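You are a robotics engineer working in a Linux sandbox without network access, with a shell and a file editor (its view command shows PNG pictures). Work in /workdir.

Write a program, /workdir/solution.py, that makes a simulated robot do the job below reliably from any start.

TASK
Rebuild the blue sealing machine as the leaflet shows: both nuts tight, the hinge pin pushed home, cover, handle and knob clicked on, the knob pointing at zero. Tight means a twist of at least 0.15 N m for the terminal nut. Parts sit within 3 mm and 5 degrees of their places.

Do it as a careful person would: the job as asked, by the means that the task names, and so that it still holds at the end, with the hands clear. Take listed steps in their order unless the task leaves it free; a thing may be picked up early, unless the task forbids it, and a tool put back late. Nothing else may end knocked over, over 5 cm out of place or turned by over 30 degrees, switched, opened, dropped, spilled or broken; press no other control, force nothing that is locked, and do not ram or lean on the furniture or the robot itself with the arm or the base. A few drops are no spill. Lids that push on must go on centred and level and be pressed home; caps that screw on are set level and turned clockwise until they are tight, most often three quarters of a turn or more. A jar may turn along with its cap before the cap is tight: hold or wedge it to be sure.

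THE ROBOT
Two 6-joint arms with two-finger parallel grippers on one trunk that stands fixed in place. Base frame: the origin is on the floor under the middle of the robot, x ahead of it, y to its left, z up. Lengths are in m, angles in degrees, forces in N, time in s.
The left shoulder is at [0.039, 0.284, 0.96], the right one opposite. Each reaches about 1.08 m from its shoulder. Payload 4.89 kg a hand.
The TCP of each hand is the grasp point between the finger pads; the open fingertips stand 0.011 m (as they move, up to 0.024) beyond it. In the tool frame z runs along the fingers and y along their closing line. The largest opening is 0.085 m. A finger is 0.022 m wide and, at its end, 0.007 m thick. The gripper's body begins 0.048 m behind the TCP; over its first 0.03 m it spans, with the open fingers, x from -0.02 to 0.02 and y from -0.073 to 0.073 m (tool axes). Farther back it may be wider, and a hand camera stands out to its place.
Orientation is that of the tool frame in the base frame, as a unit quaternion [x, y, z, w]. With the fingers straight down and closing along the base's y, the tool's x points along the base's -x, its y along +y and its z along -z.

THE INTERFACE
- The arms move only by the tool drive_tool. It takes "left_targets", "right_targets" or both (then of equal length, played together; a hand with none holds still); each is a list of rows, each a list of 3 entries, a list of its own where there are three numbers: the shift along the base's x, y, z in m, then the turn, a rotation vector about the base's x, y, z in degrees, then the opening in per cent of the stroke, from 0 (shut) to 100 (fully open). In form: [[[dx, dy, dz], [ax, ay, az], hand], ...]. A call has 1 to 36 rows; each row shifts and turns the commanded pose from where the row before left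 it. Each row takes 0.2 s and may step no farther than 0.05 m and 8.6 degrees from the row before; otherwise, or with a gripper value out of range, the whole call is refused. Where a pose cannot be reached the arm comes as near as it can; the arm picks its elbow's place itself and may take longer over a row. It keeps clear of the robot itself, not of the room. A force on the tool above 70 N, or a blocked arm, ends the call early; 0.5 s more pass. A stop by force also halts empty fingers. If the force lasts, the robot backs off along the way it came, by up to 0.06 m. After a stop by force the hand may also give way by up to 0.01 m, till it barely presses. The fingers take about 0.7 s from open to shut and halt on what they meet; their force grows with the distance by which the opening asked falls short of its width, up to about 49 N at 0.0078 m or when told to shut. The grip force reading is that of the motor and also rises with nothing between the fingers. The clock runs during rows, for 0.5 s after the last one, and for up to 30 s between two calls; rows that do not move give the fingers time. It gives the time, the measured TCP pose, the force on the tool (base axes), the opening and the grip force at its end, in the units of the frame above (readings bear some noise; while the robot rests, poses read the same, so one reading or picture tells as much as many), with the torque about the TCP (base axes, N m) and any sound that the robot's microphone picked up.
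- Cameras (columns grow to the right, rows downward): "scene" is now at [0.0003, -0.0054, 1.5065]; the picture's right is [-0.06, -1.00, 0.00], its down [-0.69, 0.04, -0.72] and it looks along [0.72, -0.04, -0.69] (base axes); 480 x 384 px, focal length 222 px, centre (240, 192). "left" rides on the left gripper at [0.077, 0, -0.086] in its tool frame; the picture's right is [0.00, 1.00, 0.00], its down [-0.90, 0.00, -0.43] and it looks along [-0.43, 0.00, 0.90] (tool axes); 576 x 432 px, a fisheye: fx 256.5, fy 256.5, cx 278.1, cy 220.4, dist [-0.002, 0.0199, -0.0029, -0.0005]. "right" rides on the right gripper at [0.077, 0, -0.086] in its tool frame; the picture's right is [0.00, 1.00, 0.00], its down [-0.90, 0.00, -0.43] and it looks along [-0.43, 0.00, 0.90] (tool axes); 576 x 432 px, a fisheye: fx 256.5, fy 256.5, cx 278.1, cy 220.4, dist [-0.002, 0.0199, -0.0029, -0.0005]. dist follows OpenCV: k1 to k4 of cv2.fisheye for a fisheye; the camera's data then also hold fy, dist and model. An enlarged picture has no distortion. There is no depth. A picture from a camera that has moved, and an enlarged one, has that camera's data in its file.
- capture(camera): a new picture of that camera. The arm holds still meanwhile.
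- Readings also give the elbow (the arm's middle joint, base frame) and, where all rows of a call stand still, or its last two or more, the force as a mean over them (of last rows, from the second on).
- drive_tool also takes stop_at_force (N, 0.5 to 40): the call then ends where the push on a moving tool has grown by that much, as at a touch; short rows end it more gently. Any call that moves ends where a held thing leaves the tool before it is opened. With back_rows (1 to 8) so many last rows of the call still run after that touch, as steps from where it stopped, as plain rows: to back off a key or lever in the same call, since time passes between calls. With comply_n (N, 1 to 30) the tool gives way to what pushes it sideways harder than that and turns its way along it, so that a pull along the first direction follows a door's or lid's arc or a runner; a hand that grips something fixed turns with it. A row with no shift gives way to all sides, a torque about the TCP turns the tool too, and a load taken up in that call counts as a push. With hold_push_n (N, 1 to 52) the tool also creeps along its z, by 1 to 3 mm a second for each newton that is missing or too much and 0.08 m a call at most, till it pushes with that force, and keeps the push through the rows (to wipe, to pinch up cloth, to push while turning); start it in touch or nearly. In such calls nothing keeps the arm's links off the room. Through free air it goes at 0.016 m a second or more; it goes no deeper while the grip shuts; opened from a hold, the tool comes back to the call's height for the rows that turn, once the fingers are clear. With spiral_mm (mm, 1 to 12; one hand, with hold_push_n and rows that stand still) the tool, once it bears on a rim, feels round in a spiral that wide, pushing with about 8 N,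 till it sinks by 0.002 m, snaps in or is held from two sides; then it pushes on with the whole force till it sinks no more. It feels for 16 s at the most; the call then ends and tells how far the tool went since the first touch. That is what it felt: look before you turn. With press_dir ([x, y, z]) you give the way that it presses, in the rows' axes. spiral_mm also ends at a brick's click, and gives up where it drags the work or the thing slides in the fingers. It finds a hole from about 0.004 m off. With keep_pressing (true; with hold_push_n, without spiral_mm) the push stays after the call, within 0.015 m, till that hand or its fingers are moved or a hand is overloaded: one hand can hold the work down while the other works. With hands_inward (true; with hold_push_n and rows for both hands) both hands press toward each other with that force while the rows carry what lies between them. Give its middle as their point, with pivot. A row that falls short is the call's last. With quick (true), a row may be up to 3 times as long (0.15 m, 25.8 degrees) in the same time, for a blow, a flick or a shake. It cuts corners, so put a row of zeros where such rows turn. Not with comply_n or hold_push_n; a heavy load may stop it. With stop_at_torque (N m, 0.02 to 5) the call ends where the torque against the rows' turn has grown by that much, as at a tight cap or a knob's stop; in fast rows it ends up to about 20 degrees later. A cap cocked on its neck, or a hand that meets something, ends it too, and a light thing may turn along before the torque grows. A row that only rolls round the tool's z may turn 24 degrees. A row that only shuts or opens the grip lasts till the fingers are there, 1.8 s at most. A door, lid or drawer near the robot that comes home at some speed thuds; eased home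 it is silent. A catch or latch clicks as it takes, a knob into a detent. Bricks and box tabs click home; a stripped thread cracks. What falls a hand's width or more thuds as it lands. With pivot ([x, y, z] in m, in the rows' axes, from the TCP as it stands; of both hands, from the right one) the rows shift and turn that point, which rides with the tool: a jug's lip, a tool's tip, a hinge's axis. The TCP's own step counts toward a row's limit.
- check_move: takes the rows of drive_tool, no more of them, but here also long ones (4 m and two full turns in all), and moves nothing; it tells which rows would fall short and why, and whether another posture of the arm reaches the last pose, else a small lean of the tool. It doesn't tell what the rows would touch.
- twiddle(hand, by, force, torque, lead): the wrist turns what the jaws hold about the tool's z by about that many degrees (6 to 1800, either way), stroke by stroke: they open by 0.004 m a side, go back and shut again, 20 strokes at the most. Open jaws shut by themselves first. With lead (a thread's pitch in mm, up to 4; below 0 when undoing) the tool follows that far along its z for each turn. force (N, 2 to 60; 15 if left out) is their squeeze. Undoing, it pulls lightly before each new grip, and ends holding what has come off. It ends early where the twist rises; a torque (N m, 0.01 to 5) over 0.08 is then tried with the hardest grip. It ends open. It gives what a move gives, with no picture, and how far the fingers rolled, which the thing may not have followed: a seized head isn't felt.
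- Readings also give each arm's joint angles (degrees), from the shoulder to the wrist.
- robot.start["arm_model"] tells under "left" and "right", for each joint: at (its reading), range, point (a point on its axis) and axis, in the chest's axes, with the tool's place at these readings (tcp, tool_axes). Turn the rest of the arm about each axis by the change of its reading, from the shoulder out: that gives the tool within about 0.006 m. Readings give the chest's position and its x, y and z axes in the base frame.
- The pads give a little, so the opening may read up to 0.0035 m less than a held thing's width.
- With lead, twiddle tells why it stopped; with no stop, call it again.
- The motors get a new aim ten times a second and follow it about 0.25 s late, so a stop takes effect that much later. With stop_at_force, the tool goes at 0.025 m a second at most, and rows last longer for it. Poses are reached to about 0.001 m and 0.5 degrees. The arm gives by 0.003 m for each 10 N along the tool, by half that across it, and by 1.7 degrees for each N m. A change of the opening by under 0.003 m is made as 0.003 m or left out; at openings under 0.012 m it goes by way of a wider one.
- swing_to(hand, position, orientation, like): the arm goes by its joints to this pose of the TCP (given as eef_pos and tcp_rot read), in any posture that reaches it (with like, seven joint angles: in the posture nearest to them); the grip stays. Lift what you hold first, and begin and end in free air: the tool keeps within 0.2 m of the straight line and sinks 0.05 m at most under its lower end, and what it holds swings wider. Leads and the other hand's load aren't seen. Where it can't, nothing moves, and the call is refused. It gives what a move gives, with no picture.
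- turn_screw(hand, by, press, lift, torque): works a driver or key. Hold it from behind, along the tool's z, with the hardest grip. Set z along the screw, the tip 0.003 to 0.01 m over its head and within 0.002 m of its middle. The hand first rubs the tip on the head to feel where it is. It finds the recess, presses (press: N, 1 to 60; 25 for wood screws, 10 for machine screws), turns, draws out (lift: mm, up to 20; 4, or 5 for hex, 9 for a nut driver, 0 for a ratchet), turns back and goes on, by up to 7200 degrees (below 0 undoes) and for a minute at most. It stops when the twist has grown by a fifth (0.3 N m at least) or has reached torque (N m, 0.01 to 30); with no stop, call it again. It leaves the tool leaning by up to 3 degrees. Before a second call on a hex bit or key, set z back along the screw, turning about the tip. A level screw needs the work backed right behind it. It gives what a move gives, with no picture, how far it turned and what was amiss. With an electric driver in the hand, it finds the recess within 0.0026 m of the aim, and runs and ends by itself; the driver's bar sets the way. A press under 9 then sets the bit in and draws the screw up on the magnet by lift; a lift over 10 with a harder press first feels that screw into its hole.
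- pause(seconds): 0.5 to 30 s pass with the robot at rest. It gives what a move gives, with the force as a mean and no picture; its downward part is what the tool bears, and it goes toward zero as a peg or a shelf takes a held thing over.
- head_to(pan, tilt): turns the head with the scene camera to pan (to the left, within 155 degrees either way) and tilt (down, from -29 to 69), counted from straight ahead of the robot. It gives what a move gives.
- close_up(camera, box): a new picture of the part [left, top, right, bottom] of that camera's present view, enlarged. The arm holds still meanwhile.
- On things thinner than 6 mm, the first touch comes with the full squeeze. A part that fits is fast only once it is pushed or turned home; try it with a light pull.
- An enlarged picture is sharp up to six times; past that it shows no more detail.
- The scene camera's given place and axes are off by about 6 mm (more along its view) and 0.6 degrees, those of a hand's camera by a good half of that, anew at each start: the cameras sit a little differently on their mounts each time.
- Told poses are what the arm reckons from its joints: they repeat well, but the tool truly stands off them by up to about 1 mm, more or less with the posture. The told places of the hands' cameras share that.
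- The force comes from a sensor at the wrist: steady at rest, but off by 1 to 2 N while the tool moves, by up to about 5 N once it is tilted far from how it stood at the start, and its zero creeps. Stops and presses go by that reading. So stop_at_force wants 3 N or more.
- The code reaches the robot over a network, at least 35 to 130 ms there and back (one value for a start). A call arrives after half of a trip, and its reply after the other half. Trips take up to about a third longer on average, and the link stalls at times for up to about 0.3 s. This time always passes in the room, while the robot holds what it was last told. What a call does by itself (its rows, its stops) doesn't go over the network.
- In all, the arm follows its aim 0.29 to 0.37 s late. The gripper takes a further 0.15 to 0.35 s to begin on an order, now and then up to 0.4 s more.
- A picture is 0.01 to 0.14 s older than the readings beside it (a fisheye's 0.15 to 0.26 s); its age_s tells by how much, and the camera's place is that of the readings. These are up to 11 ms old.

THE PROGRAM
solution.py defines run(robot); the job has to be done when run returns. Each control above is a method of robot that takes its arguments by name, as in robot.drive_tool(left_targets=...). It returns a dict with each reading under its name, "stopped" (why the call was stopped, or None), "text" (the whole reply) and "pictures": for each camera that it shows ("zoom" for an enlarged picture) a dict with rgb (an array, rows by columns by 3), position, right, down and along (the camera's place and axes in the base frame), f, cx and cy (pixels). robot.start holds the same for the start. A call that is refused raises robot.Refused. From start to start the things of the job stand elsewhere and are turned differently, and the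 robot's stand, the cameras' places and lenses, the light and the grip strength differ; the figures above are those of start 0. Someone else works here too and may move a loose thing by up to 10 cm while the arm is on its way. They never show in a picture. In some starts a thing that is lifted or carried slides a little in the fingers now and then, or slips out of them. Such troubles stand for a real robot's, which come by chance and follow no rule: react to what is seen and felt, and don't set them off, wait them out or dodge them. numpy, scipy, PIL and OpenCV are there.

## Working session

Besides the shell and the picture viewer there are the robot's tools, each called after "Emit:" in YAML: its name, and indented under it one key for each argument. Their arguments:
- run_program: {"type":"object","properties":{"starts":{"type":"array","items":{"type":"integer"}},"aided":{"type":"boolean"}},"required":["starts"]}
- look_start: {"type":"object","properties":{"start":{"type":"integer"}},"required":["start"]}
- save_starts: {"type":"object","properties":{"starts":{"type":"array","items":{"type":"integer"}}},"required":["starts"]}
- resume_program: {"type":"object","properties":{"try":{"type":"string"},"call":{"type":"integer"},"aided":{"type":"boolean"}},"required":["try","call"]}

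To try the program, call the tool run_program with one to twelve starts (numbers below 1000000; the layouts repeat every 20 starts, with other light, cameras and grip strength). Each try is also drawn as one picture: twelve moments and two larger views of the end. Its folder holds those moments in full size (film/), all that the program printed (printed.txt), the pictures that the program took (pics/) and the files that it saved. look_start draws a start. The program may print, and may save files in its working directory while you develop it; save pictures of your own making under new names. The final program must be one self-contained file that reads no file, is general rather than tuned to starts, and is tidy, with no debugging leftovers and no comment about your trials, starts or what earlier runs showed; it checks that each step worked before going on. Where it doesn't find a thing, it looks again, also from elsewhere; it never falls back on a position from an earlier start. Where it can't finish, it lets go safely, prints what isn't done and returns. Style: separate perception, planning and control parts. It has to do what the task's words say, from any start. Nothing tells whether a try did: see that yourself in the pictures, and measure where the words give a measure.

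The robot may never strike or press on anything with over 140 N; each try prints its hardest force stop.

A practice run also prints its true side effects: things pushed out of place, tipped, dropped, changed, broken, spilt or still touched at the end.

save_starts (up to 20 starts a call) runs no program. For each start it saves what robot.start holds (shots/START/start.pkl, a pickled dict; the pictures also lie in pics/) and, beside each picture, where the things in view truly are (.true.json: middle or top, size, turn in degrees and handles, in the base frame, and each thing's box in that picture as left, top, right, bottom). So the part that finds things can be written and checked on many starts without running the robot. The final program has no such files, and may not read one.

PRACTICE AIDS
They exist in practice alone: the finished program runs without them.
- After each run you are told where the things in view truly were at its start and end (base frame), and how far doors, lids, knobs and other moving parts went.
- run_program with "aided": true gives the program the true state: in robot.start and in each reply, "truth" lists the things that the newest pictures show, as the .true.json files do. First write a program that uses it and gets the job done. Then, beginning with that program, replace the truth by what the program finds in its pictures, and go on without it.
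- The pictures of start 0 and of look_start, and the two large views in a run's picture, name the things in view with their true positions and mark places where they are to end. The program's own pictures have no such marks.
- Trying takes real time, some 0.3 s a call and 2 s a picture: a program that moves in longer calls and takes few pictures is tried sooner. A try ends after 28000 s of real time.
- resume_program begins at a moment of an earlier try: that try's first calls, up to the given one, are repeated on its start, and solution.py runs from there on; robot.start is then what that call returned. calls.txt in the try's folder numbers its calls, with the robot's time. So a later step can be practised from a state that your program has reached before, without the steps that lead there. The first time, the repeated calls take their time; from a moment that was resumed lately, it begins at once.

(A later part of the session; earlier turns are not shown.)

```bash
cd /workdir && cat src/c_models.py src/h_control.py
```

```text
# ======================================================================
# Models of the machine, its parts, their rests and the gripper (in mm)
# The body's x runs toward the hinge, its y from the dial to the back.
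# ======================================================================

DECK, LINE, MIDDLE = 49.15, 16.1, -27.0
STUDS = (-110.0, 56.0)
SHAFT = (-30.0, -30.9)
HINGE = (109.9, 92.5)
CHEEK = 19.6
PEGS = (-104.6, -68.6)
SIDES = (-1, 1)


def span(centre, near, far, side=1):
    return centre + side * near, centre + side * far


def spot(x, y, z):
    return shift(x * MM, y * MM, z * MM)


BODY = [
    box((-134.4, 134.4), (-54.5, 54.5), (3.5, DECK), "blue", 3.0, 0.3),
    *(box(span(MIDDLE, -63.5, 63.5), span(LINE, 8.46, 10.55, s), (DECK, DECK + 4), "steel") for s in SIDES),
    *(box(span(MIDDLE, 61.4, 63.5, s), span(LINE, -8.46, 8.46), (DECK, DECK + 4), "steel") for s in SIDES),
    *(post(x, LINE, (DECK, DECK + 12.1), 16.0, "white") for x in STUDS),
    *(post(x, LINE, (DECK, DECK + 29.3), 4.9, "brass", 1.2) for x in STUDS),
    post(*SHAFT, (DECK - 2, DECK + 8.8), 5.8, "steel"),
    *(box((97.0, 128.8), span(LINE, 13.56, CHEEK, s), (DECK - 2, 103.0), "blue", 0.5) for s in SIDES),
    box((97.0, 127.8), span(LINE, -13.56, 13.56), (DECK - 2, 82.6), "blue", 0.5),
    box((124.0, 127.8), span(LINE, -13.56, 13.56), (80.0, 92.4), "blue", 0.5, 0.0),
    *(rod(HINGE[0], span(LINE, CHEEK - 0.05, CHEEK + 0.05, s), HINGE[1], 6.8, "hole") for s in SIDES),
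]

KNOB = [
    post(0, 0, (0.3, 8.6), 24.0, "white", 0.8),
    post(0, 0, (6.0, 16.1), 23.3, "white", 1.2),
    box((-1.27, 1.27), (-10.9, -0.9), (16.1, 16.3), "black"),
    post(0, 0, (0.25, 0.3), 8.2, "steel"),
]

BAR = [box((-59.9, 59.9), (-7, 7), (0, 11.9), "cream", 0.5)]

STRIP = [
    box((-74, 74), (-2.5, 2.5), (0.3, 1.1), "steel"),
    *(box(span(0, 74, 92, s), (-7.9, 7.9), (0.2, 3.85), "brass", 0.3) for s in SIDES),
    *(post(83 * s, 0, (3.85, 3.9), 6.5, "hole") for s in SIDES),
]

NUT = [
    post(0, 0, (4.1, 12.3), 23.3, "black", 0.5),
    post(0, 0, (0.05, 4.1), 12.0, "black", 0.3),
    post(0, 0, (0, 0.05), 7.4, "hole", 0, 0.5),
    post(0, 0, (12.3, 12.35), 6.2, "hole", 0, 0.5),
]

COVER = [
    box((-57.9, 57.9), (-13.4, 13.4), (14.3, 15.9), "tan", 0.3),
    *(box((-57.9, 57.9), span(0, 11.2, 13.4, s), (0, 14.3), "tan", 0.3) for s in SIDES),
]

ARM = [
    box((-121.5, 100.7), (-12.83, 12.83), (18.4, 35.9), "blue", 1.5),
    box((100.7, 120.0), (-12.95, 12.95), (18.4, 35.9), "blue", 0.3),
    box((99.6, 100.7), (-11, 11), (35.9, 35.95), "black"),
    box((-81.4, 35.4), (-10.9, 10.9), (6.5, 18.4), "steel", 0.3),
    box((-81.4, 35.4), (-10.8, 10.8), (0.2, 6.5), "red", 0.3),
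    *(post(x, 0, (33, 41.0), 6.9, "steel", 0, 0.4) for x in PEGS),
    *(rod(110, span(0, 12.9, 13.0, s), 27.35, 6.7, "hole") for s in SIDES),
]

PIN = [
    rod(0, (-32.0, -13.7), 0, 16.0, "red", 1.5),
    rod(0, (-16.0, 27.5), 0, 6.0, "steel"),
    rod(0, (27.5, 32.0), 0, 2.5, "steel", 1.0, 0.0),
]

HANDLE = [
    box((-33.7, 33.7), (-17.6, 17.6), (5.8, 15.0), "black", 2.5),
    box((-33.9, 33.9), (-17.95, 17.95), (0.05, 5.8), "black", 0.5),
    *(post(18 * s, 0, (0, 0.05), 7.4, "hole") for s in SIDES),
]

STRIP_REST = [
    box((-75, 75), (-20, 20), (0, 4.2), "tan", 0.3),
    *(box(span(0, 45, 55, s), (-20, 20), (4.2, 15.6), "tan", 0.3) for s in SIDES),
]

PIN_REST = [
    box((-20, 20), (-37.5, 37.5), (0, 5.3), "tan", 0.3),
    *(box(span(0, 3, 12, s), span(y, -4, 4), (5.3, 26.6), "tan", 0.3) for s in SIDES for y in (-6, 22)),
]

# The leaflet stands like a tent. Its frame lies under the middle of its front edge, with y to the back.
LEAFLET = [
    box((-210, 210), (0, 3), (0, 306), "white").placed(turn(X, -30)),
    box((-210, 210), (-3, 0), (0, 268), "white", 0, 0.0).placed(spot(0, 190, 0) @ turn(X, 8)),
]
WALL = [box((-2000, 2000), (205, 600), (-500, 2000), "white")]

FULL_GAP = 0.0853
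FINGERS_DOWN = turn(Y, 180)


def fingertip(gap):
    """How far the fingertips stand beyond the TCP; their links swing on an arc."""
    return np.sqrt(0.0575 ** 2 - (0.037 - (FULL_GAP - gap) / 2) ** 2) - 0.0327


def finger_pads(gap):
    """The two pads with their round corners, in the tool's frame."""
    inner, tip, solids = gap / 2 / MM, fingertip(gap) / MM, []
    for s in SIDES:
        for near, far, paint in ((0, 1.5, "black"), (1.5, 6.6, "grey")):
            y = sorted(span(0, inner + near, inner + far, s))
            solids += [box((-11, 11), y, (tip - 37.2, tip - 5.3), paint),
                       box((-5.7, 5.7), y, (tip - 6.3, tip), paint),
                       *(rod(5.7 * t, y, tip - 5.3, 10.6, paint) for t in SIDES)]
    return solids


def finger_links(gap):
    """Rough bounds of what carries the pads, in the tool's frame."""
    inner, tip = gap / 2 / MM, fingertip(gap) / MM
    solids = [box((-24, 28), (-75, 75), (-130, -66), "black"), box((-24, 28), (-36, 36), (-70, -57), "black")]
    for s in SIDES:
        solids += [box((-8.5, 8.5), span(0, inner + 6.6, inner + 15, s), (tip - 45, tip - 9), "black"),
                   box((-13, 13), span(0, inner + 2.2, inner + 34, s), (tip - 60, tip - 39), "black"),
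                   box((-20, 20), span(0, min(inner, 4 + inner / 2) + 2, inner + 42, s), (-80, tip - 57), "black")]
    return solids


def gripper_blinds(gap):
    """What the gripper hides from a camera, with a little to spare."""
    inner, tip = gap / 2 / MM, fingertip(gap) / MM
    pads = [box((-11.6, 11.6), span(0, inner + 0.2, inner + 7.6, s), (tip - 38, tip + 0.3), "black") for s in SIDES]
    return pads + finger_links(gap)


def hand_spheres(gap):
    """Spheres (x, y, z, radius) round the hand and its camera, in the tool's frame."""
    inner, tip = gap / 2 / MM, fingertip(gap) / MM
    spheres = [(0, 0, -66, 22), (0, 0, -110, 50), (0, 0, -150, 52), (0, 0, -195, 58),
               (82, 0, -92, 30), (52, 0, -110, 28), (-44, 0, -102, 28)]
    for s in SIDES:
        spheres += [(x, s * (inner + 3.3), tip - 3.3, 3.3) for x in (-6.7, 0, 6.7)]
        spheres += [(x, s * (inner + 3.3), tip - z, 3.3) for x in (-7.7, 0, 7.7) for z in (8, 14, 21, 28, 35)]
        spheres += [(x, s * (inner + 9), tip - z, 6) for x in (-3, 3) for z in (17, 27, 37)]
        spheres += [(0, s * (inner + 16), tip - 50, 14), (0, s * 27, -66, 22), (0, s * 53, -68, 22)]
    return np.array(spheres) * MM


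UPRIGHT, INVERTED = pose(), turn(Y, 180)
ON_END, ON_SIDE = ([turn(axis, 90 * s) for s in SIDES] for axis in (Y, X))
SIDES_UP = (UPRIGHT, INVERTED, *ON_END, *ON_SIDE)


@dataclass
class Grip:
    """One way to take a part: its width there, the lowest height of the fingertips, and where the pads may lie (mm)."""
    width: float
    floor: float
    yaws: tuple = (0,)
    spots: tuple = ((0, 0),)
    lean: float = 40
    cost: float = 0.0


@dataclass
class Part:
    """A part and how it goes into the machine. Lengths are in mm.

    Its seat is given on the body, or on the part that carries it. alike lists the turns that
    leave it the same, attitudes those in which it may come to lie, and probes are its mating
    features. It goes in along way for depth, to its seat changed by poise, and may stop short
    of that by slack.
    """
    name: str
    solids: list
    seat: np.ndarray
    alike: list
    grips: list
    probes: tuple
    depth: float
    slack: float = 2.8
    clicks: bool = False
    round: bool = False
    way: tuple = (0, 0, -1)
    poise: np.ndarray = field(default_factory=pose)
    rest: list = field(default_factory=list)
    raised: float = 0.0
    carrier: str = None
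    attitudes: tuple = (UPRIGHT,)

    @property
    def size(self):
        return np.ptp(corners_of(self.solids), axis=0).max() / 2

    def lie(self, attitude):
        """The part's pose over a place on the ground, as it rests there in an attitude."""
        corners = corners_of(placed(self.solids, attitude))
        return moved(attitude, -np.r_[corners.mean(0)[:2], corners[:, 2].min()])

    def period(self, attitude):
        """The turn on the ground after which the part looks about the same again."""
        if self.round:
            return 1 if abs(attitude[2, 2]) > 0.5 else 360
        return 180 if self.alike is EITHER_END and abs(attitude[2, 2]) > 0.5 else 360

    def attitude(self, at):
        """The attitude that has the same side up as a pose."""
        return max(SIDES_UP, key=lambda attitude: attitude[2, :3] @ at[2, :3])

    def wrongness(self, at):
        """How many quarter turns between the fingers it takes to get the part upright from a pose."""
        up = self.attitude(at)[2, :3]
        return 0 if up[2] > 0.5 else 1 if abs(up[0]) > 0.5 else 2


def along_x(*places):
    return tuple((x, 0) for x in places)


ALL_ROUND = tuple(range(0, 360, 15))
ONE_WAY = [pose()]
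EITHER_END = [pose(), turn(Z, 180)]
PITCH, FREE_TURNS = 0.8, 5.0
BY_A_LUG = Grip(15.8, 1.5, (0, 180), along_x(-83, 83), lean=30)

PARTS = {part.name: part for part in (
    Part("knob", KNOB, spot(*SHAFT, DECK), ONE_WAY, [Grip(24, 3, ALL_ROUND)], ((0, 0, 5),), 9,
         clicks=True, round=True, attitudes=(UPRIGHT, INVERTED, ON_END[0])),
    Part("bar", BAR, spot(MIDDLE, LINE, DECK), EITHER_END, [Grip(14, 5, spots=along_x(0, -20, 20))],
         ((55, 0, 0), (-55, 0, 0)), 4, 2.0, attitudes=(UPRIGHT, ON_SIDE[0])),
    Part("strip", STRIP, spot(MIDDLE, LINE, DECK + 12), EITHER_END,
         [Grip(5, -2.5, spots=along_x(0, -14, 14, -27, 27), lean=30)], ((83, 0, 0), (-83, 0, 0)), 14.8, 3.3,
         poise=spot(0, 0, 2.7), rest=STRIP_REST, raised=15.9),
    *(Part(name, NUT, spot(x, LINE, DECK + 16), [turn(Z, a) for a in ALL_ROUND], [Grip(23.3, 2.5)], ((0, 0, 3),),
           9.5, 3.0, round=True, poise=spot(0, 0, PITCH * FREE_TURNS), attitudes=(UPRIGHT, INVERTED, ON_END[0]))
      for name, x in zip(("first nut", "second nut"), STUDS)),
    Part("cover", COVER, spot(MIDDLE, LINE, DECK + 0.1), EITHER_END, [Grip(26.8, 4, spots=along_x(0, -15, 15))],
         ((55, 0, 0), (-55, 0, 0)), 13.5, clicks=True, attitudes=(UPRIGHT, INVERTED, ON_SIDE[0])),
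    Part("arm", ARM, spot(HINGE[0] - 110, LINE, HINGE[1] - 27.35), ONE_WAY,
         [Grip(25.7, 19, (180,), along_x(15, 0, 30, -15)), Grip(25.7, 19, (0,), along_x(15, 0, 30, -15), cost=1.5)],
         ((112, 0, 27),), 23.5, 8.0, way=(1, 0, 0), poise=spot(110, 0, 31) @ turn(Y, 5) @ spot(-110, 0, -27),
         attitudes=(UPRIGHT, *ON_SIDE)),
    Part("pin", PIN, spot(HINGE[0], LINE - CHEEK + 13.7, HINGE[1]), [turn(Y, a) for a in (0, -10, 10, -20, 20)],
         [Grip(16, -7.5, (90,), ((0, -26.5), (0, -30))), Grip(16, -7.5, (270,), ((0, -26.5), (0, -30)), cost=1.0)],
         ((0, 30, 0), (0, -20, 0)), 45.7, way=(0, 1, 0), rest=PIN_REST, raised=25.2,
         attitudes=(turn(Z, 90) @ turn(X, -8),)),
    Part("handle", HANDLE, spot(np.mean(PEGS), 0, 35.9), EITHER_END,
         [Grip(35.9, 3, spots=along_x(0, -10, 10)), Grip(67.8, 3, (90,), cost=2.0)], ((18, 0, 0), (-18, 0, 0)),
         5.3, clicks=True, carrier="arm", attitudes=(UPRIGHT, INVERTED, ON_SIDE[0])),
)}


# ======================================================================
# Control: the robot's readings, its plain moves, and moves by feel
# ======================================================================

GIVE = 0.25 * MM


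class Setback(Exception):
    """A step did not work out."""


class Rig:
    """The robot with its latest readings."""

    def __init__(self, robot):
        self.robot = robot
        self.reading = robot.start
        self.openings = dict.fromkeys(HANDS, 100.0)
        self.zeros = dict.fromkeys(HANDS, np.zeros(3))
        self.snapped = False

    def call(self, control, **arguments):
        try:
            reply = getattr(self.robot, control)(**arguments)
        except self.robot.Refused as refusal:
            raise Setback(f"{control} was refused ({refusal})") from refusal
        self.reading = {**self.reading, **reply}
        self.snapped |= "snap" in str(reply.get("heard"))
        return reply

    def tool(self, hand):
        return pose(self.reading[hand + "_eef_pos"], Rotation.from_quat(self.reading[hand + "_tcp_rot"]).as_matrix())

    def gap(self, hand):
        return self.reading[hand + "_finger_gap"]

    def force(self, hand):
        return np.array(self.reading[hand + "_force"]) - self.zeros[hand]

    def twist(self, hand, point):
        """The torque on the tool about the upright through a point."""
        return self.reading[hand + "_torque"][2] + np.cross(self.tool(hand)[:3, 3] - point, self.force(hand))[2]

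    def rest(self, seconds=0.5):
        self.call("pause", seconds=seconds)

    def tare(self, hand):
        """Take the force that the resting tool feels now as none, and forget what was heard."""
        self.rest()
        self.zeros[hand] = np.array(self.reading[hand + "_mean force"])
        self.snapped = False

    def play(self, hand, path, **options):
        """Go through the poses, a row each. Tells why the robot stopped early, if it did."""
        rows, last = [], self.tool(hand)
        for at in path:
            roll = Rotation.from_matrix(at[:3, :3] @ last[:3, :3].T).as_rotvec(degrees=True)
            rows.append([(at[:3, 3] - last[:3, 3]).tolist(), roll.tolist(), self.openings[hand]])
            last = at
        for first in range(0, len(rows), 36):
            stopped = self.call("drive_tool", **{hand + "_targets": rows[first:first + 36]}, **options)["stopped"]
            if stopped:
                return stopped
        return None

    def follow(self, hand, path, **options):
        """Go through poses in free air."""
        stopped = self.play(hand, path, **options)
        if stopped:
            raise Setback(f"the {hand} arm was stopped ({stopped})")

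    def line(self, hand, goal, **options):
        self.follow(hand, straight(self.tool(hand), goal, 30 * MM), **options)

    def touch(self, hand, goal, force=5):
        """Go slowly toward a pose, and tell whether something was met on the way."""
        return bool(self.play(hand, straight(self.tool(hand), goal, 30 * MM), stop_at_force=force))

    def ask_gap(self, hand, gap):
        """Set the opening that the next moves will carry."""
        self.openings[hand] = float(np.clip(100 * gap / FULL_GAP, 0, 100))

    def set_gap(self, hand, gap):
        self.ask_gap(hand, gap)
        self.play(hand, [self.tool(hand)] * 3)

    def holds(self, hold):
        """Whether the shut fingers have a thing of the right width between them."""
        return self.openings[hold.hand] == 0 and -4 * MM < self.gap(hold.hand) - hold.width < 2.5 * MM

    def align(self, hand, goal, way, probes, within=0.25 * MM):
        """Come to rest at a pose, so that the probes (tool frame) are in line along the way.

        The joints stick, so each try swings out a little and comes back.
        """
        self.line(hand, goal)
        for attempt in range(10):
            here = self.tool(hand)
            miss = apply(here, probes) - apply(goal, probes)
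            if np.linalg.norm(np.cross(miss, way), axis=1).max() < within * (1 + attempt / 8):
                break
            aim = between(here, goal, 0.6)
            aside = turn(way, 137 * attempt)[:3, :3] @ unit(np.cross(way, X + Y + Z))
            out = moved(aim @ turn(Z, 1.5 * (-1) ** attempt), (2.5 * aside - 4 * way) * MM)
            self.follow(hand, [out, moved(aim, -3 * MM * way), aim])

    def press(self, hand, way, force, travel):
        """Push along a way in small steps, yielding to the sides, up to the force, the travel or a snap."""
        start = self.tool(hand)[:3, 3]
        for _ in range(60):
            felt = self.force(hand)
            push, left = -felt @ way, travel - (self.tool(hand)[:3, 3] - start) @ way
            if self.snapped or push > force or left < 0.4 * MM:
                break
            aside = felt + push * way
            aside *= np.clip(1 - 1.0 / max(np.linalg.norm(aside), 1e-6), 0, 1)
            step = min(np.clip(2 * GIVE * (force - push), MM, 2 * MM), left) * way + np.clip(0.8 * GIVE * aside, -MM, MM)
            if self.play(hand, [moved(self.tool(hand), step)]):
                break

    def rock(self, hand, upright, point, tilt, twist):
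        """Rock and twist the pressing tool about a point, so that what it presses on cannot stay cocked."""
        for side in (X, Y, unit(X + Y), unit(X - Y)):
            if self.snapped:
                break
            tool = self.tool(hand)
            centred = pose(rotation=upright[:3, :3] @ tool[:3, :3].T) @ moved(tool, -point)
            self.play(hand, [moved(turn(side, share * tilt) @ turn(Z, share * twist) @ centred, point)
                             for share in (0.5, 1, 0.5, 0, -0.5, -1, -0.5, 0)])

    def ease(self, hand):
        """Give way until the tool bears next to nothing, so that it will not lurch when it lets go."""
        for _ in range(5):
            felt = self.force(hand)
            if np.linalg.norm(felt) < 3:
                break
            self.play(hand, [moved(self.tool(hand), GIVE * felt * np.array([0.5, 0.5, 1.0]))])


class Arms:
    """Moves along planned ways, and takes and leaves things. One hand works while the other is parked."""

    def __init__(self, rig, planner):
        self.rig, self.planner = rig, planner

    def park(self, *hands):
        for hand in hands:
            distance, angle = apart(self.rig.tool(hand), PARKED[hand])
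            if distance > 10 * MM or angle > 5:
                self.move(hand, PARKED[hand])

    def travel(self, hand, goal, gap=None, load=(), but=None):
        self.park(other(hand))
        self.move(hand, goal, gap, load, but)

    def move(self, hand, goal, gap=None, load=(), but=None):
        rig = self.rig
        path = self.planner.route(hand, rig.tool(hand), goal, max(rig.gap(hand), gap or 0), load, but)
        if path is None:
            raise Setback(f"the {hand} arm has no free way")
        if gap is not None:
            rig.ask_gap(hand, gap)
        rig.follow(hand, path)
        if apart(rig.tool(hand), goal)[0] > MM:
            rig.line(hand, goal)
        if apart(rig.tool(hand), goal)[0] > 5 * MM:
            raise Setback(f"the {hand} arm fell short")

    def lift(self, hand, height=LIFT):
        tool = self.rig.tool(hand)
        self.rig.line(hand, self.planner.raised(hand, tool, tool[2, 3] + height))

    def take_up(self, hand, load, but):
        self.rig.follow(hand, self.planner.lift_off(hand, self.rig.tool(hand), self.rig.gap(hand), load, but))

    def reach_down(self, hand, tool):
        """Lower the open hand to a pose, or to just above the ground if that comes a little sooner."""
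        if self.rig.touch(hand, tool):
            if apart(self.rig.tool(hand), tool)[0] > 3 * MM:
                raise Setback("the fingers met something on the way down")
            self.lift(hand, 2 * MM)

    def skim(self, hand, tool):
        """Lower the open hand until its fingertips all but touch the ground."""
        self.set_down(hand, tool)
        self.lift(hand, 1.3 * MM + GIVE * self.rig.force(hand)[2])

    def shut_on(self, hold):
        self.rig.set_gap(hold.hand, 0)
        if not self.rig.holds(hold):
            raise Setback("the fingers did not get hold of it")

    def let_go(self, hold):
        self.rig.ease(hold.hand)
        self.rig.set_gap(hold.hand, hold.release_gap)
        self.lift(hold.hand)

    def set_down(self, hand, tool):
        """Lower the hand toward a pose, until it or what it holds stands on something."""
        self.rig.line(hand, moved(tool, 12 * MM * Z))
        self.rig.tare(hand)
        if not self.rig.touch(hand, moved(tool, 4 * MM * Z), 4):
            self.rig.press(hand, -Z, 2.5, 10 * MM)
```

```bash
cd /workdir && cat src/a_geometry.py src/b_solids.py src/d_fit.py
```

```text
import copy
import itertools
from dataclasses import dataclass, field, replace

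import cv2
import numpy as np
from scipy.spatial import cKDTree
from scipy.spatial.transform import Rotation

MM = 0.001
HANDS = ("left", "right")
X, Y, Z = np.eye(3)


# ======================================================================
# Geometry: a pose is a 4 x 4 matrix, lengths are in m, angles in degrees
# ======================================================================

def unit(v):
    v = np.asarray(v, float)
    return v / np.maximum(np.linalg.norm(v, axis=-1, keepdims=True), 1e-12)


def pose(position=(0, 0, 0), rotation=None):
    matrix = np.eye(4)
    matrix[:3, 3] = position
    if rotation is not None:
        matrix[:3, :3] = rotation
    return matrix


def shift(x=0.0, y=0.0, z=0.0):
    return pose((x, y, z))


def turn(axis, degrees):
    return pose(rotation=cv2.Rodrigues(np.radians(degrees) * np.asarray(axis, float))[0])


def inverse(matrix):
    return pose(-matrix[:3, :3].T @ matrix[:3, 3], matrix[:3, :3].T)


def apply(matrix, points):
    return np.asarray(points, float) @ matrix[:3, :3].T + matrix[:3, 3]


def nudge(step):
    """The pose of a small step: a shift in m, then a rotation vector in radians."""
    return pose(step[:3], cv2.Rodrigues(np.asarray(step[3:], float))[0])


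def step_of(matrix):
    """The reverse of nudge."""
    return np.r_[matrix[:3, 3], Rotation.from_matrix(matrix[:3, :3]).as_rotvec()]


def apart(a, b):
    """The distance and the angle between two poses."""
    step = step_of(inverse(a) @ b)
    return np.linalg.norm(step[:3]), np.degrees(np.linalg.norm(step[3:]))


def heading(matrix):
    return np.degrees(np.arctan2(matrix[1, 0], matrix[0, 0]))


def level(matrix):
    """The upright pose with the same place and heading."""
    return pose(matrix[:3, 3]) @ turn(Z, heading(matrix))


def wrap(degrees):
    return (degrees + 180.0) % 360.0 - 180.0


def grid(*spans):
    """Every combination of the given values, a row each."""
    return np.array(list(itertools.product(*spans)), float)


def between(a, b, share):
    """The pose that share of the way from a to b."""
    return a @ nudge(share * step_of(inverse(a) @ b))


def moved(matrix, offset):
    """The same pose shifted along the base's axes."""
    return pose(offset) @ matrix


# ======================================================================
# Shapes: boxes and cylinders, their outlines and what a ray meets
# ======================================================================

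@dataclass
class Solid:
    """A box, or a cylinder along its own z. Its edges count in a fit by their weight."""
    round: bool
    at: np.ndarray
    half: np.ndarray
    paint: str
    bevel: float = 0.0
    weight: float = 1.0

    def placed(self, frame, weight=None):
        return Solid(self.round, frame @ self.at, self.half, self.paint, self.bevel,
                     self.weight if weight is None else weight)

    def distance(self, points):
        """Signed distance of points from the surface."""
        local = (points - self.at[:3, 3]) @ self.at[:3, :3]
        if self.round:
            out = np.stack([np.hypot(local[..., 0], local[..., 1]) - self.half[0],
                            np.abs(local[..., 2]) - self.half[2]], -1)
        else:
            out = np.abs(local) - self.half
        return np.linalg.norm(np.maximum(out, 0), axis=-1) + np.minimum(out.max(-1), 0)

    def hit(self, eye, rays):
        """How far each ray goes until it enters (inf if never), and the surface's normal there."""
        start = (eye - self.at[:3, 3]) @ self.at[:3, :3]
        way = rays @ self.at[:3, :3]
        way = np.where(np.abs(way) < 1e-9, 1e-9, way)
        middle, spread = -start / way, self.half / np.abs(way)
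        near, far = middle - spread, middle + spread
        if self.round:
            a = way[:, 0] ** 2 + way[:, 1] ** 2
            b = way[:, :2] @ start[:2]
            square = b * b - a * (start[:2] @ start[:2] - self.half[0] ** 2)
            root = np.sqrt(np.maximum(square, 0))
            near[:, :2] = np.where(square > 0, (-b - root) / a, np.inf)[:, None]
            far[:, :2] = ((-b + root) / a)[:, None]
        enter = near.max(1)
        met = (enter < far.min(1)) & (enter > 0)
        normals = np.eye(3)[near.argmax(1)]
        if self.round:
            wall = met & (normals[:, 2] == 0)
            normals[wall] = unit((start + enter[wall, None] * way[wall]) * (X + Y))
        return np.where(met, enter, np.inf), normals @ self.at[:3, :3].T

    def edges(self, eye, spacing):
        """Points, with tangents, on the edges that face the eye."""
        eye = (eye - self.at[:3, 3]) @ self.at[:3, :3]
        core = self.half - self.bevel
        lines = []
        if self.round:
            count = int(np.clip(2 * np.pi * core[0] / spacing, 20, 90))
            angle = (np.arange(count) + 0.5) * 2 * np.pi / count
            out = np.c_[np.cos(angle), np.sin(angle), 0 * angle]
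            for sign in (-1, 1):
                lines.append((out * core[0] + sign * core[2] * Z, np.cross(Z, out), out, sign * Z + 0 * out))
            away = np.hypot(eye[0], eye[1])
            if away > self.half[0] and core[2] > MM:
                along = _spaced(core[2], spacing)[:, None] * Z
                for sign in (-1, 1):
                    angle = np.arctan2(eye[1], eye[0]) + sign * np.arccos(self.half[0] / away)
                    sides = [np.array([np.cos(angle + a), np.sin(angle + a), 0]) + 0 * along for a in (-0.5, 0, 0.5)]
                    lines.append((along + sides[1] * core[0], Z + 0 * along, sides[0], sides[2]))
        else:
            for k, (a, b, c) in enumerate(((X, Y, Z), (Y, Z, X), (Z, X, Y))):
                along = _spaced(core[k], spacing)[:, None] * a
                for s, t in itertools.product((-1, 1), repeat=2):
                    lines.append((along + (s * b + t * c) * core, a + 0 * along, s * b + 0 * along, t * c + 0 * along))
        points, tangents, first, second = (np.concatenate(column) for column in zip(*lines))
        sight = eye - points
        seen = [(face * sight).sum(1) > self.bevel for face in (first, second)]
        rim = seen[0] != seen[1]
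        keep = rim | (seen[0] & seen[1] & (self.bevel < 0.8 * MM))
        corner = unit(first + second)
        side = unit(np.cross(tangents, sight))
        side *= np.sign((side * corner).sum(1))[:, None]
        points = points + self.bevel * np.where(rim[:, None], side, corner)
        return apply(self.at, points[keep]), tangents[keep] @ self.at[:3, :3].T


def _spaced(half, spacing):
    count = int(np.clip(2 * half / spacing, 0 if half < MM else 2, 60))
    return ((np.arange(count) + 0.5) / max(count, 1) * 2 - 1) * half


def box(x, y, z, paint, bevel=0.0, weight=1.0):
    """A box from its spans in mm."""
    spans = np.array([x, y, z], float) * MM
    return Solid(False, pose(spans.mean(1)), np.abs(spans[:, 1] - spans[:, 0]) / 2, paint, bevel * MM, weight)


def post(x, y, z, diameter, paint, bevel=0.0, weight=1.0):
    """An upright cylinder, in mm."""
    half = np.array([diameter, diameter, z[1] - z[0]]) * MM / 2
    return Solid(True, shift(x * MM, y * MM, np.mean(z) * MM), half, paint, bevel * MM, weight)


def rod(x, y, z, diameter, paint, bevel=0.0, weight=1.0):
    """A cylinder that lies along y, in mm."""
    half = np.array([diameter, diameter, abs(y[1] - y[0])]) * MM / 2
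    return Solid(True, shift(x * MM, np.mean(y) * MM, z * MM) @ turn(X, -90), half, paint, bevel * MM, weight)


def placed(solids, frame, weight=None):
    return [solid.placed(frame, weight) for solid in solids]


def corners_of(solids, margin=0.0):
    """The corners of the box round the solids."""
    signs = grid((-1, 1), (-1, 1), (-1, 1))
    points = np.concatenate([apply(solid.at, signs * solid.half) for solid in solids])
    return grid(*zip(points.min(0) - margin, points.max(0) + margin))


def cast(solids, eye, rays):
    """For each ray: the distance to the first solid, that solid's number (-1 for none) and its normal."""
    depth = np.full(len(rays), np.inf)
    index = np.full(len(rays), -1)
    face = np.zeros((len(rays), 3))
    for number, solid in enumerate(solids):
        reach, side = solid.hit(eye, rays)
        nearer = reach < depth - 1e-6
        depth[nearer], index[nearer], face[nearer] = reach[nearer], number, side[nearer]
    return depth, index, face


@dataclass
class Outline:
    """Visible edge points of a shape, in the shape's frame."""
    points: np.ndarray
    tangents: np.ndarray
    weights: np.ndarray
    owners: np.ndarray


def outline(solids, eye, spacing, others=()):
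    """The edges of solids that the eye sees, where the others do not hide them."""
    rows = []
    for number, solid in enumerate(solids):
        if solid.weight > 0:
            points, tangents = solid.edges(eye, spacing)
            rows.append((points, tangents, np.full(len(points), solid.weight), np.full(len(points), number)))
    points, tangents, weights, owners = (np.concatenate(column) for column in zip(*rows))
    sight = points - eye
    reach = np.linalg.norm(sight, axis=1)
    side = unit(np.cross(tangents, sight))
    scene = list(solids) + list(others)
    paints = np.array([solid.paint for solid in scene] + [""])
    (depth_a, solid_a, face_a), (depth_b, solid_b, face_b) = (
        cast(scene, eye, unit(sight + sign * 0.25 * MM * side)) for sign in (-1, 1))
    own = (solid_a == owners) | (solid_b == owners)
    hidden = ((solid_a != owners) & (depth_a < reach - MM)) | ((solid_b != owners) & (depth_b < reach - MM))
    level = np.abs(np.minimum(depth_a, 9) - np.minimum(depth_b, 9)) < 2 * MM
    flush = np.abs((face_a * face_b).sum(1)) > 0.95
    seam = (paints[solid_a] == paints[solid_b]) & flush & level & (solid_a != solid_b)
    keep = own & ~hidden & ~seam
    return Outline(points[keep], tangents[keep], weights[keep], owners[keep])


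# ======================================================================
# Perception: pictures, and the fit of a shape's edges to them
# ======================================================================

class View:
    """A picture with its camera's pose, and the solids that may stand in front of what is sought."""

    def __init__(self, picture, correction=None, blinds=()):
        self.rgb = np.asarray(picture["rgb"])
        axes = np.c_[picture["right"], picture["down"], picture["along"]]
        self.told = pose(picture["position"], Rotation.from_matrix(axes).as_matrix())
        self.camera = self.told if correction is None else self.told @ correction
        self.focal = float(picture["f"])
        self.centre = np.array([picture["cx"], picture["cy"]], float)
        self.lens = picture.get("dist") if picture.get("model") == "fisheye" else None
        self.size = np.array(self.rgb.shape[1::-1])
        self.blinds = list(blinds)
        self._tones = {}

    @property
    def eye(self):
        return self.camera[:3, 3]

    def behind(self, blinds):
        """The same picture with other solids standing in it."""
        view = copy.copy(self)
        view.blinds = list(blinds)
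        return view

    def project(self, points):
        return project(self.camera, self.focal, self.centre, self.lens, points)

    def shows(self, pixels, margin=2):
        inside = ((pixels > margin) & (pixels < self.size - 1 - margin)).all(-1)
        return inside if self.lens is None else inside & (((pixels - self.centre) ** 2).sum(-1) < 1.15 * self.focal ** 2)

    def pixel_size(self, point):
        return np.linalg.norm(point - self.eye) / self.focal

    def tones(self, blur):
        """Lightness and two colour channels, scaled so that shade counts less than paint."""
        if blur not in self._tones:
            light = cv2.GaussianBlur(self.rgb.astype(np.float32), (0, 0), blur) + 25
            mix = np.array([[0.33, 0.34, 0.33], [0.8, 0.0, -0.8], [-0.5, 1.0, -0.5]], np.float32)
            self._tones[blur] = cv2.transform(light, mix)
        return self._tones[blur]


def project(camera, focal, centre, lens, points):
    local = (np.asarray(points) - camera[:3, 3]) @ camera[:3, :3]
    if lens is None:
        return local[..., :2] / np.maximum(local[..., 2:], 1e-4) * focal + centre - 0.5
    radius = np.maximum(np.linalg.norm(local[..., :2], axis=-1, keepdims=True), 1e-9)
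    angle = np.arctan2(radius, local[..., 2:])
    bent = angle * (1 + sum(k * angle ** (2 * n + 2) for n, k in enumerate(lens)))
    return local[..., :2] / radius * bent * focal + centre - 0.5


def sample(image, pixels):
    """The image's values at an array of pixel positions."""
    flat = np.asarray(pixels, np.float32).reshape(-1, 2)
    width = 4096
    grid = np.resize(flat, (-(-len(flat) // width), width, 2))
    values = cv2.remap(image, grid, None, cv2.INTER_LINEAR, borderMode=cv2.BORDER_REPLICATE)
    return values.reshape((-1,) + image.shape[2:])[:len(flat)].reshape(pixels.shape[:-1] + image.shape[2:])


@dataclass
class Matches:
    """Edge points of a shape, each paired with the edge found across it in one view."""
    view: View
    points: np.ndarray
    normals: np.ndarray
    found: np.ndarray
    weights: np.ndarray
    worth: np.ndarray
    owners: np.ndarray

    def errors(self, at):
        """How far each point lies from its found edge, in pixels."""
        return ((self.view.project(apply(at, self.points)) - self.found) * self.normals).sum(1)

    def slopes(self, at):
        """The errors' change for a step of the shape in its own frame."""
        errors = self.errors(at)
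        return np.stack([(self.errors(at @ nudge(step)) - errors) / 1e-5 for step in np.eye(6) * 1e-5], 1)


def seen_outline(view, solids, at, spacing=7):
    """A shape's outline in a view, with the pixels of its points and their normals there."""
    back = inverse(at)
    edges = outline(solids, apply(back, view.eye), spacing * view.pixel_size(at[:3, 3]), placed(view.blinds, back))
    pixels = view.project(apply(at, edges.points))
    along = unit(view.project(apply(at, edges.points + 1e-4 * edges.tangents)) - pixels)
    return edges, pixels, np.c_[-along[:, 1], along[:, 0]]


def match_edges(view, solids, at, reach):
    """Look across every visible edge point, as far as reach (m), for an edge in the picture."""
    edges, pixels, normals = seen_outline(view, solids, at)
    inside = view.shows(pixels, 4)
    pixels, normals = pixels[inside], normals[inside]
    span = float(np.clip(reach / view.pixel_size(at[:3, 3]), 2.5, 40))
    offsets = np.arange(-np.ceil(span) - 2, np.ceil(span) + 3)
    along = np.c_[normals[:, 1], -normals[:, 0]]
    line = pixels[:, None] + offsets[:, None] * normals[:, None]
    if not len(line):
        return Matches(view, edges.points[:0], normals, pixels, np.zeros(0), np.zeros(0), edges.owners[:0])
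    tones = view.tones(0.8 if span < 8 else 1.4)
    profile = sum(sample(tones, line + slide * along[:, None]) for slide in (-2, 0, 2)) / 3
    rise = np.linalg.norm(profile[:, 2:] - profile[:, :-2], axis=2) / 2
    before, here, after = rise[:, :-2], rise[:, 1:-1], rise[:, 2:]
    offsets, contrast = offsets[2:-2], here / profile[:, 2:-2, 0]
    merit = np.where((here >= before) & (here > after), np.sqrt(contrast), 0) * np.exp(-(offsets / span) ** 2)
    pick = np.arange(len(line)), merit.argmax(1)
    bend = np.minimum(before[pick] - 2 * here[pick] + after[pick], -1e-9)
    across = offsets[pick[1]] + np.clip(0.5 * (before[pick] - after[pick]) / bend, -0.5, 0.5)
    clarity = np.clip((contrast[pick] - 0.008) / 0.02, 0, 1) * (merit[pick] > 0)
    worth = edges.weights[inside]
    return Matches(view, edges.points[inside], normals, pixels + across[:, None] * normals,
                   clarity * worth, worth, edges.owners[inside])


@dataclass
class Fit:
    """A fitted pose, the share of the outline that was found in place, and the number of the outline's points."""
    at: np.ndarray
    support: float
    count: float

    @property
    def evidence(self):
        """How much more edge the shape explains than chance would."""
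        return self.count * (self.support - 0.35)


def spread(shifts, turns):
    """The information matrix of a pose known to these deviations (mm, degrees) in its own frame."""
    deviations = np.r_[np.broadcast_to(shifts, 3) * MM, np.radians(np.broadcast_to(turns, 3))]
    return np.diag(1 / deviations ** 2)


def fit_shape(sights, start, belief, reaches, expected=None):
    """Move a shape until its edges lie on those of the pictures.

    sights pairs each view with the solids that it shows, belief ties the shape to
    its expected pose, and reaches (mm) tell how far each round looks for edges.
    """
    at, expected = start, start if expected is None else expected
    support = count = 0.0
    for reach in np.array(reaches) * MM:
        batches = [match_edges(view, solids, at, reach) for view, solids in sights]
        for narrowing in (1.0, 0.7, 0.5, 0.4):
            information = belief.copy()
            pull = belief @ step_of(inverse(at) @ expected)
            support = count = 0.0
            for matches in batches:
                pixel = matches.view.pixel_size(at[:3, 3])
                scale = max(narrowing * reach / pixel, 1.2)
                errors, slopes = matches.errors(at), matches.slopes(at)
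                weights = matches.weights * np.maximum(1 - (errors / (1.6 * scale)) ** 2, 0) ** 2
                support += weights.sum()
                count += matches.worth.sum()
                weights = weights / scale ** 2
                information += slopes.T @ (slopes * weights[:, None])
                pull -= slopes.T @ (errors * weights)
            at = at @ nudge(np.linalg.solve(information, pull))
    return Fit(at, support / max(count, 1e-9), count)


def trial_steps(shifts, turns, grain, size):
    """Poses all over these ranges (mm, degrees), so close that a shape of that size (mm) moves a grain between them."""
    gaps = np.r_[[grain] * 3, [np.degrees(grain / size)] * 3]
    ranges = np.r_[shifts, turns]
    table = grid(*(np.linspace(-far, far, 2 * int(np.ceil(far / gap)) + 1) for far, gap in zip(ranges, gaps)))
    steps = np.tile(np.eye(4), (len(table), 1, 1))
    steps[:, :3, 3] = table[:, :3] * MM
    steps[:, :3, :3] = Rotation.from_rotvec(table[:, 3:], degrees=True).as_matrix()
    return steps


def scan(sights, start, steps, grain, keep):
    """Try steps from a pose, and return the few unlike poses at which the outline stands out most."""
    poses = start @ steps
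    scores = np.zeros(len(poses))
    for view, solids in sights:
        width = float(np.clip(0.6 * grain * MM / view.pixel_size(start[:3, 3]), 1.0, 6.0))
        edges, pixels, normals = seen_outline(view, solids, start, 14)
        inside = view.shows(pixels, -20)
        if not inside.any():
            continue
        across = width * normals[inside]
        pixels = view.project(edges.points[inside] @ poses[:, :3, :3].transpose(0, 2, 1) + poses[:, None, :3, 3])
        tones = view.tones(round(0.7 * width, 1))
        outer, inner = sample(tones, pixels + across), sample(tones, pixels - across)
        contrast = 2 * np.linalg.norm(outer - inner, axis=2) / (outer + inner)[..., 0]
        scores += (np.tanh(contrast / 0.15) * view.shows(pixels)) @ edges.weights[inside]
    corners, best = corners_of(sights[0][1]), []
    for at in poses[np.argsort(-scores)[:300]]:
        if all(np.abs(apply(at, corners) - apply(other, corners)).max() > 1.9 * grain * MM for other in best):
            best.append(at)
        if len(best) == keep:
            break
    return best


def locate(sights, guess, belief, shifts, turns=(0, 0, 0), grain=1.0, keep=3):
    """The best fit of a shape within these ranges (mm, degrees, in its own frame) of a guess."""
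    size = np.abs(corners_of(sights[0][1])).max() / MM
    starts = scan(sights, guess, trial_steps(shifts, turns, grain, size), grain, keep)
    reaches = np.geomspace(1.5 * grain, 0.35 * grain, 4)
    fits = [fit_shape(sights, at, belief, reaches, guess) for at in starts]
    return max(fits, key=lambda fit: fit.support * np.sqrt(fit.count))
```

```bash
cd /workdir && cat dev/log.py dev/e61.py; cat sm; cat lg; ls runs | tail -40
```

```text
# ---- development logging
import inspect as _i, pickle as _p, time as _t, os as _os, json as _j
np.set_printoptions(suppress=True,precision=1,linewidth=220)
_U=np.r_[[1000]*3,[57.3]*3]; _S=dict(n=0,calls=0,rig=None,truth=[],fitter=None,t0=_t.time(),quiet=0)
_f=open('log.txt','w')
def _log(*a): print('%4d %4.0f'%(_S['calls'],_S['rig'].reading['time']),*a,file=_f,flush=True)
_v=lambda v,p=1:' '.join('%.*f'%(p,x) for x in v)
_call=Rig.call
def _c(self,control,**k):
    _S['rig']=self; r=_call(self,control,**k); _S['calls']+=1
    if r.get('truth'): _S['truth']=r['truth']
    if r.get('stopped') or r.get('heard'): _log('   !',control,'stopped:',r.get('stopped'),'heard:',r.get('heard'))
    return r
Rig.call=_c
_locate=locate
def locate(sights,guess,belief,*a,**k):
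    fit=_locate(sights,guess,belief,*a,**k); who=_i.stack()[1].function
    if who=='<genexpr>' and _i.stack()[2].function=='fitted': who='fitted'
    if who in('<genexpr>','<listcomp>','seek','tumbled'): return fit
    _S['n']+=1; name='f%03d_%s'%(_S['n'],who)
    _log('  ',name,'d',_v(step_of(inverse(guess)@fit.at)*_U),'sup %.2f n %d'%(fit.support,fit.count))
    ims=[]
    for view,solids in sights:
        im=view.rgb.copy()
        try: e,px,n=seen_outline(view,solids,fit.at,6)
        except Exception: continue
        for p,w in zip(px,e.weights):
            if np.abs(p).max()<5000: cv2.circle(im,tuple(np.round(p*16).astype(int)),12,(255,0,0) if w>=.5 else (255,255,0),-1,cv2.LINE_AA,4)
        ims.append(np.pad(im,((0,max(576-im.shape[0],0)),(0,0),(0,0)))[:576])
    cv2.imwrite(name+'.jpg',np.hstack(ims)[...,::-1])
    sl=[(dict(v.__dict__,rgb=cv2.imencode('.png',v.rgb)[1],_tones={},blinds=[s.__dict__ for s in v.blinds]),[s.__dict__ for s in so]) for v,so in sights]
    _p.dump((sl,guess,belief,a,k,fit.__dict__),open(name+'.pkl','wb'))
    return fit
def _wrap(cls,name,before=None,after=None):
    f=getattr(cls,name)
    def g(self,*a,**k):
        if before: before(self,*a,**k)
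        r=f(self,*a,**k)
        if after: after(self,r,*a,**k)
        return r
    setattr(cls,name,g)
_play=Rig.play
def _pl(self,hand,path,**k):
    r=_play(self,hand,path,**k); who=_i.stack()[2].function; F=_S['fitter']
    if who in ('press','tighten') or _i.stack()[3].function=='~' or _i.stack()[1].function in('ease','press'):
        e=''
        if F and F.held is not None and F.plan.stage is None:
            e=_v(step_of(inverse(F.planner.poised(F.part,0))@F.held_pose()@inverse(F.plan.alike))*_U)
        _log('     ',e,'F',_v(self.force(hand),0),'M',_v(self.reading[hand+'_torque'],2),'gap %.1f'%(self.gap(hand)*1000))
    return r
Rig.play=_pl
def _state(F):
    _S['fitter']=F; _log('=====',F.part.name,'real %.0f cpu %.0f'%(_t.time()-_S['t0'],_t.process_time()))
    e=F.scout.eyes
    _p.dump(dict(calls=_S['calls'],world=F.world.__dict__,cor=e.corrections,mounts=e.mounts,lenses={k:dict(v.__dict__,_tones={}) for k,v in e.lenses.items()},op=F.rig.openings,start={k:v for k,v in _S['start'].items() if k!='pictures'}),open('state_%s.pkl'%F.part.name.replace(' ','_'),'wb'))
_wrap(Fitter,'install',_state)
def _plan(P,r,part,*a):
    if r: H=r.hold; _log(' plan',H.hand,'lean %.0f yaw %.0f at'%(np.degrees(np.arcsin(H.tool[:3,2]@H.anchor[:3,0])),heading(H.anchor)),_v(H.anchor[:3,3]*1000,0),'cost %.1f'%H.cost,'spare %.0f src'%(H.spare*1000),_at(P.world.loose[part.name]),'STAGE '+_at(r.stage) if r.stage is not None else '')
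_at=lambda A:_v(A[:3,3],3)+' %.0f up '%heading(A)+_v(A[2,:3],1)
def _ex(S,r,part,place,eye): _log(' examine',_v(place[:3,3],3),'->',r and _at(r.at)+' sup %.2f'%r.support)
_wrap(Scout,'examine',None,_ex)
def _tu(G,r,views,part,place,eye):
    _S['n']+=1; _p.dump(dict(name=part.name,place=place,eye=eye,world=G.world.__dict__,views=[dict(v.__dict__,rgb=cv2.imencode('.png',v.rgb)[1],_tones={},blinds=[s.__dict__ for s in v.blinds]) for v in views]),open('f%03d_tumbled.pkl'%_S['n'],'wb'))
    ims=[]
    for v in views:
        im=v.rgb.copy()
        for p in seen_outline(v,part.solids,r.at,6)[1] if r else []:
            if np.abs(p).max()<5000: cv2.circle(im,tuple(np.round(p*16).astype(int)),12,(255,0,0),-1,cv2.LINE_AA,4)
        ims.append(np.pad(im,((0,max(576-im.shape[0],0)),(0,0),(0,0)))[:576])
    cv2.imwrite('f%03d_tumbled.jpg'%_S['n'],np.hstack(ims)[...,::-1])
_wrap(Gauge,'tumbled',lambda G,*a:setattr(G,'log',[]),_tu)
_wrap(Planner,'transfer',None,_plan)
_wrap(World,'find',None,lambda W,r,part,c:_log(' find',part.name,(_v(W.loose[part.name][:3,3],3)+' %.0f'%heading(W.loose[part.name])) if r else 'NONE'))
_wrap(Arms,'shut_on',None,lambda A,r,H:_i.stack()[2].function=='stroke' or _log('  shut gap %.1f force %.0f'%(A.rig.gap(H.hand)*1000,A.rig.reading[H.hand+'_grasp_force'])))
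_wrap(Rig,'align',None,lambda R,r,h,g,way,pr,**k:_log('  aligned',_v((apply(R.tool(h),pr)-apply(g,pr)).ravel()*1000,2)))
def _un(F): _S['gf']=F.rig.reading[F.hold.hand+'_grasp_force']
_wrap(NutFitter,'unhand',_un,lambda F,r:_log('   ',_i.stack()[2].function,F.sweep,'grip %.0f twist %.2f F'%(_S['gf'],r[3]),_v(r[:3],0),'off',_v(F.offsets[:,:2].ravel()*1000)))
def _tr(*words):
    for t in _S['truth']:
        if any(w in t['name'] for w in (words or [_S['fitter'].part.name.split()[-1] if _S['fitter'] else 'body'])): _log('  TRUE',t['name'],_v(t['centre'],3),'yaw',t['yaw'],'tilt',t.get('tilt'),'z',t.get('foot_top_z'))
_wrap(Setback,'__init__',lambda s,*a:(_log('SETBACK',*a),_tr()))
_wrap(Rig,'set_gap',None,lambda R,r,h,g:_i.stack()[2].function=='secure' and _log('   gap asked %.1f is %.1f grip %.0f F'%(g*1000,R.gap(h)*1000,R.reading[h+'_grasp_force']),_v(R.force(h),0)))
_wrap(Fitter,'seek',None,lambda F,r,*a:_tr())
_wrap(Fitter,'install',None,lambda F,r:_tr())
_wrap(Rig,'rock',None,lambda R,r,h,*a:_log('  rocked F',_v(R.force(h),0)))
_run=run
def run(robot):
    _S['start']=robot.start
    if not _os.path.exists('/workdir/resume.txt'): _run(robot)
    else:
        _w=open('/workdir/resume.txt').read().split(); st=_p.load(open(_w[0],'rb')); _S['calls']=st['calls']; _S['start']=st['start']
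        rig=Rig(robot); rig.openings=st['op']; _S['rig']=rig; _w[1:] or rig.rest(); world=World(**{k.replace('clicked','fast'):v for k,v in st['world'].items()}); eyes=Eyes.__new__(Eyes)
        eyes.rig,eyes.corrections,eyes.mounts,eyes.lenses=rig,st['cor'],st['mounts'],{}
        for k,d in st['lenses'].items(): eyes.lenses[k]=View.__new__(View); eyes.lenses[k].__dict__.update(d)
        arms=Arms(rig,Planner(st['start'],world)); scout=Scout(arms,Gauge(eyes,world))
        if _w[1:]: return exec(open(_w[1]).read(),dict(globals(),**locals()))
        try:
            for n in PARTS:
                if n not in world.fitted: FITTERS.get(n,Fitter)(scout,PARTS[n]).install()
        except Setback as s: print('gave up',s)
        arms.park(*HANDS)
    _log('END real %.0f cpu %.0f'%(_t.time()-_S['t0'],_t.process_time()))


# ---- development: let go of some parts on purpose, to exercise the recovery
_carry=Fitter.carry; _dropped=set()
def _drop(F,at):
    rig,part,hand,planner=F.rig,F.part,F.hold.hand,F.planner
    rng=_S.setdefault('rng',np.random.default_rng(int(_S['start']['pictures']['scene']['rgb'].sum())))
    if part.name in _dropped or rng.random()>_SHARE: _dropped.add(part.name); return _carry(F,at)
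    _dropped.add(part.name); path=planner.route(hand,rig.tool(hand),at@inverse(F.held),rig.gap(hand),placed(part.solids,F.held),part.name)
    if rng.random()<_TILT and not part.rest and part.name!='arm':
        k=min(len(path)-1,int(rng.integers(2,5))); rig.follow(hand,path[:k]); t=rig.tool(hand)
        ax=X if not part.round else unit(np.r_[rng.normal(size=2),0]); g=moved(t@turn(ax,rng.choice([-1,1])*rng.uniform(50,62)),.01*Z)
        if np.isfinite(planner.costs(hand,g[None],FULL_GAP,part.name)[0]): rig.line(hand,g)
        rig.set_gap(hand,FULL_GAP); rig.line(hand,moved(t,.02*Z)); _log('DROP tilted')
    else:
        k=int(rng.integers(0,max(len(path)-2,1))); rows=[]; last=rig.tool(hand)
        for i,a in enumerate(path[:k+3]):
            rows.append([(a[:3,3]-last[:3,3]).tolist(),Rotation.from_matrix(a[:3,:3]@last[:3,:3].T).as_rotvec(degrees=True).tolist(),0 if i<k else min(100,100*(F.hold.width+.008)/FULL_GAP)]); last=a
        for f in range(0,len(rows),36): rig.call('drive_tool',**{hand+'_targets':rows[f:f+36]})
        rig.set_gap(hand,F.hold.open_gap); _log('DROP %d/%d'%(k,len(path)))
    F.gauge.views(hand); raise Setback("dropped")
Fitter.carry=_drop; _SHARE,_TILT=1.0,.4
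NutFitter.secure=lambda F:None
_inst=Fitter.install
def _in(F):
    try: _inst(F)
    except Exception:
        import traceback; _log('FAILED',traceback.format_exc()[-600:]); F.world.loose.pop(F.part.name,None); _print('FAILED',F.part.name)
        for h in HANDS: F.rig.set_gap(h,FULL_GAP)
        if F.part.name=='arm': raise Setback('arm')
Fitter.install=_in
_print=print
def print(*a,**k):
    if k: _print(*a,**k)
    else:
        import sys,traceback
        if sys.exc_info()[0] is not Setback: _log('ERROR',traceback.format_exc()[-900:])
_sf=Scout.seek_fallen
def _seek(S,part,near):
    try: _sf(S,part,near)
    except Setback as s:
        if 'nowhere' in str(s): raise KeyError('not found')
        raise
Scout.seek_fallen=_seek; ROUNDS=7
#!/usr/bin/env python3
import sys,glob,re
for d in sorted(glob.glob('/workdir/runs/'+sys.argv[1])):
    L=open(d+'/log.txt').read()
    if '===== '+sys.argv[2] not in L: continue
    L=L.split('===== '+sys.argv[2])[1].split('=====')[0]; out=[]; lt=set()
    for l in L.splitlines()[1:]:
        w=l.split()
        if len(w)<3: continue
        if w[2]=='TRUE':
            m=re.search(r'(\S+) (\S+) (\S+) yaw \S+ tilt (\S+)',l); t='T(%.0f,%.0f,%.0f t%s)'%(float(m[1])*100,float(m[2])*100,float(m[3])*1000-730,m[4])
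            if t not in lt: out.append(t)
            lt.add(t)
        elif w[2]=='examine': out.append('x' if w[-1]=='None' else 'X(%.0f,%.0f u%s s%s)'%(float(w[7])*100,float(w[8])*100,w[-3],w[-1][2:]))
        elif w[2]=='plan': out.append('stage' if 'STAGE' in l else 'plan')
        elif w[2]=='SETBACK': out.append('[%s %s]'%(w[0],' '.join(w[3:9])))
        elif w[2] in('ERROR','FAILED','shut'): out.append(w[2])
    print(d.split('start')[1]+':',' '.join(out)[:int(sys.argv[3]) if sys.argv[3:] else 600])
#!/bin/bash
# lg RUN [all]: log without press traces / truth
if [ "$2" = all ]; then grep -v '   truth' /workdir/runs/$1/log.txt; else grep -v '^ *[0-9]\+ \+[0-9]\+       ' /workdir/runs/$1/log.txt | grep -v '   truth'; fi | cut -c1-170
032_start5
033_start5
034_start5
035_start5
036_start1
036_start12
036_start13
036_start2
036_start3
036_start6
036_start7
036_start8
037_start10
037_start15
037_start16
037_start17
037_start18
037_start19
037_start5
037_start9
038_start24
038_start25
038_start27
038_start29
038_start30
038_start33
038_start34
038_start35
038_start36
038_start37
038_start38
038_start39
039_start1
039_start12
039_start13
039_start18
039_start2
039_start3
039_start6
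039_start8
```

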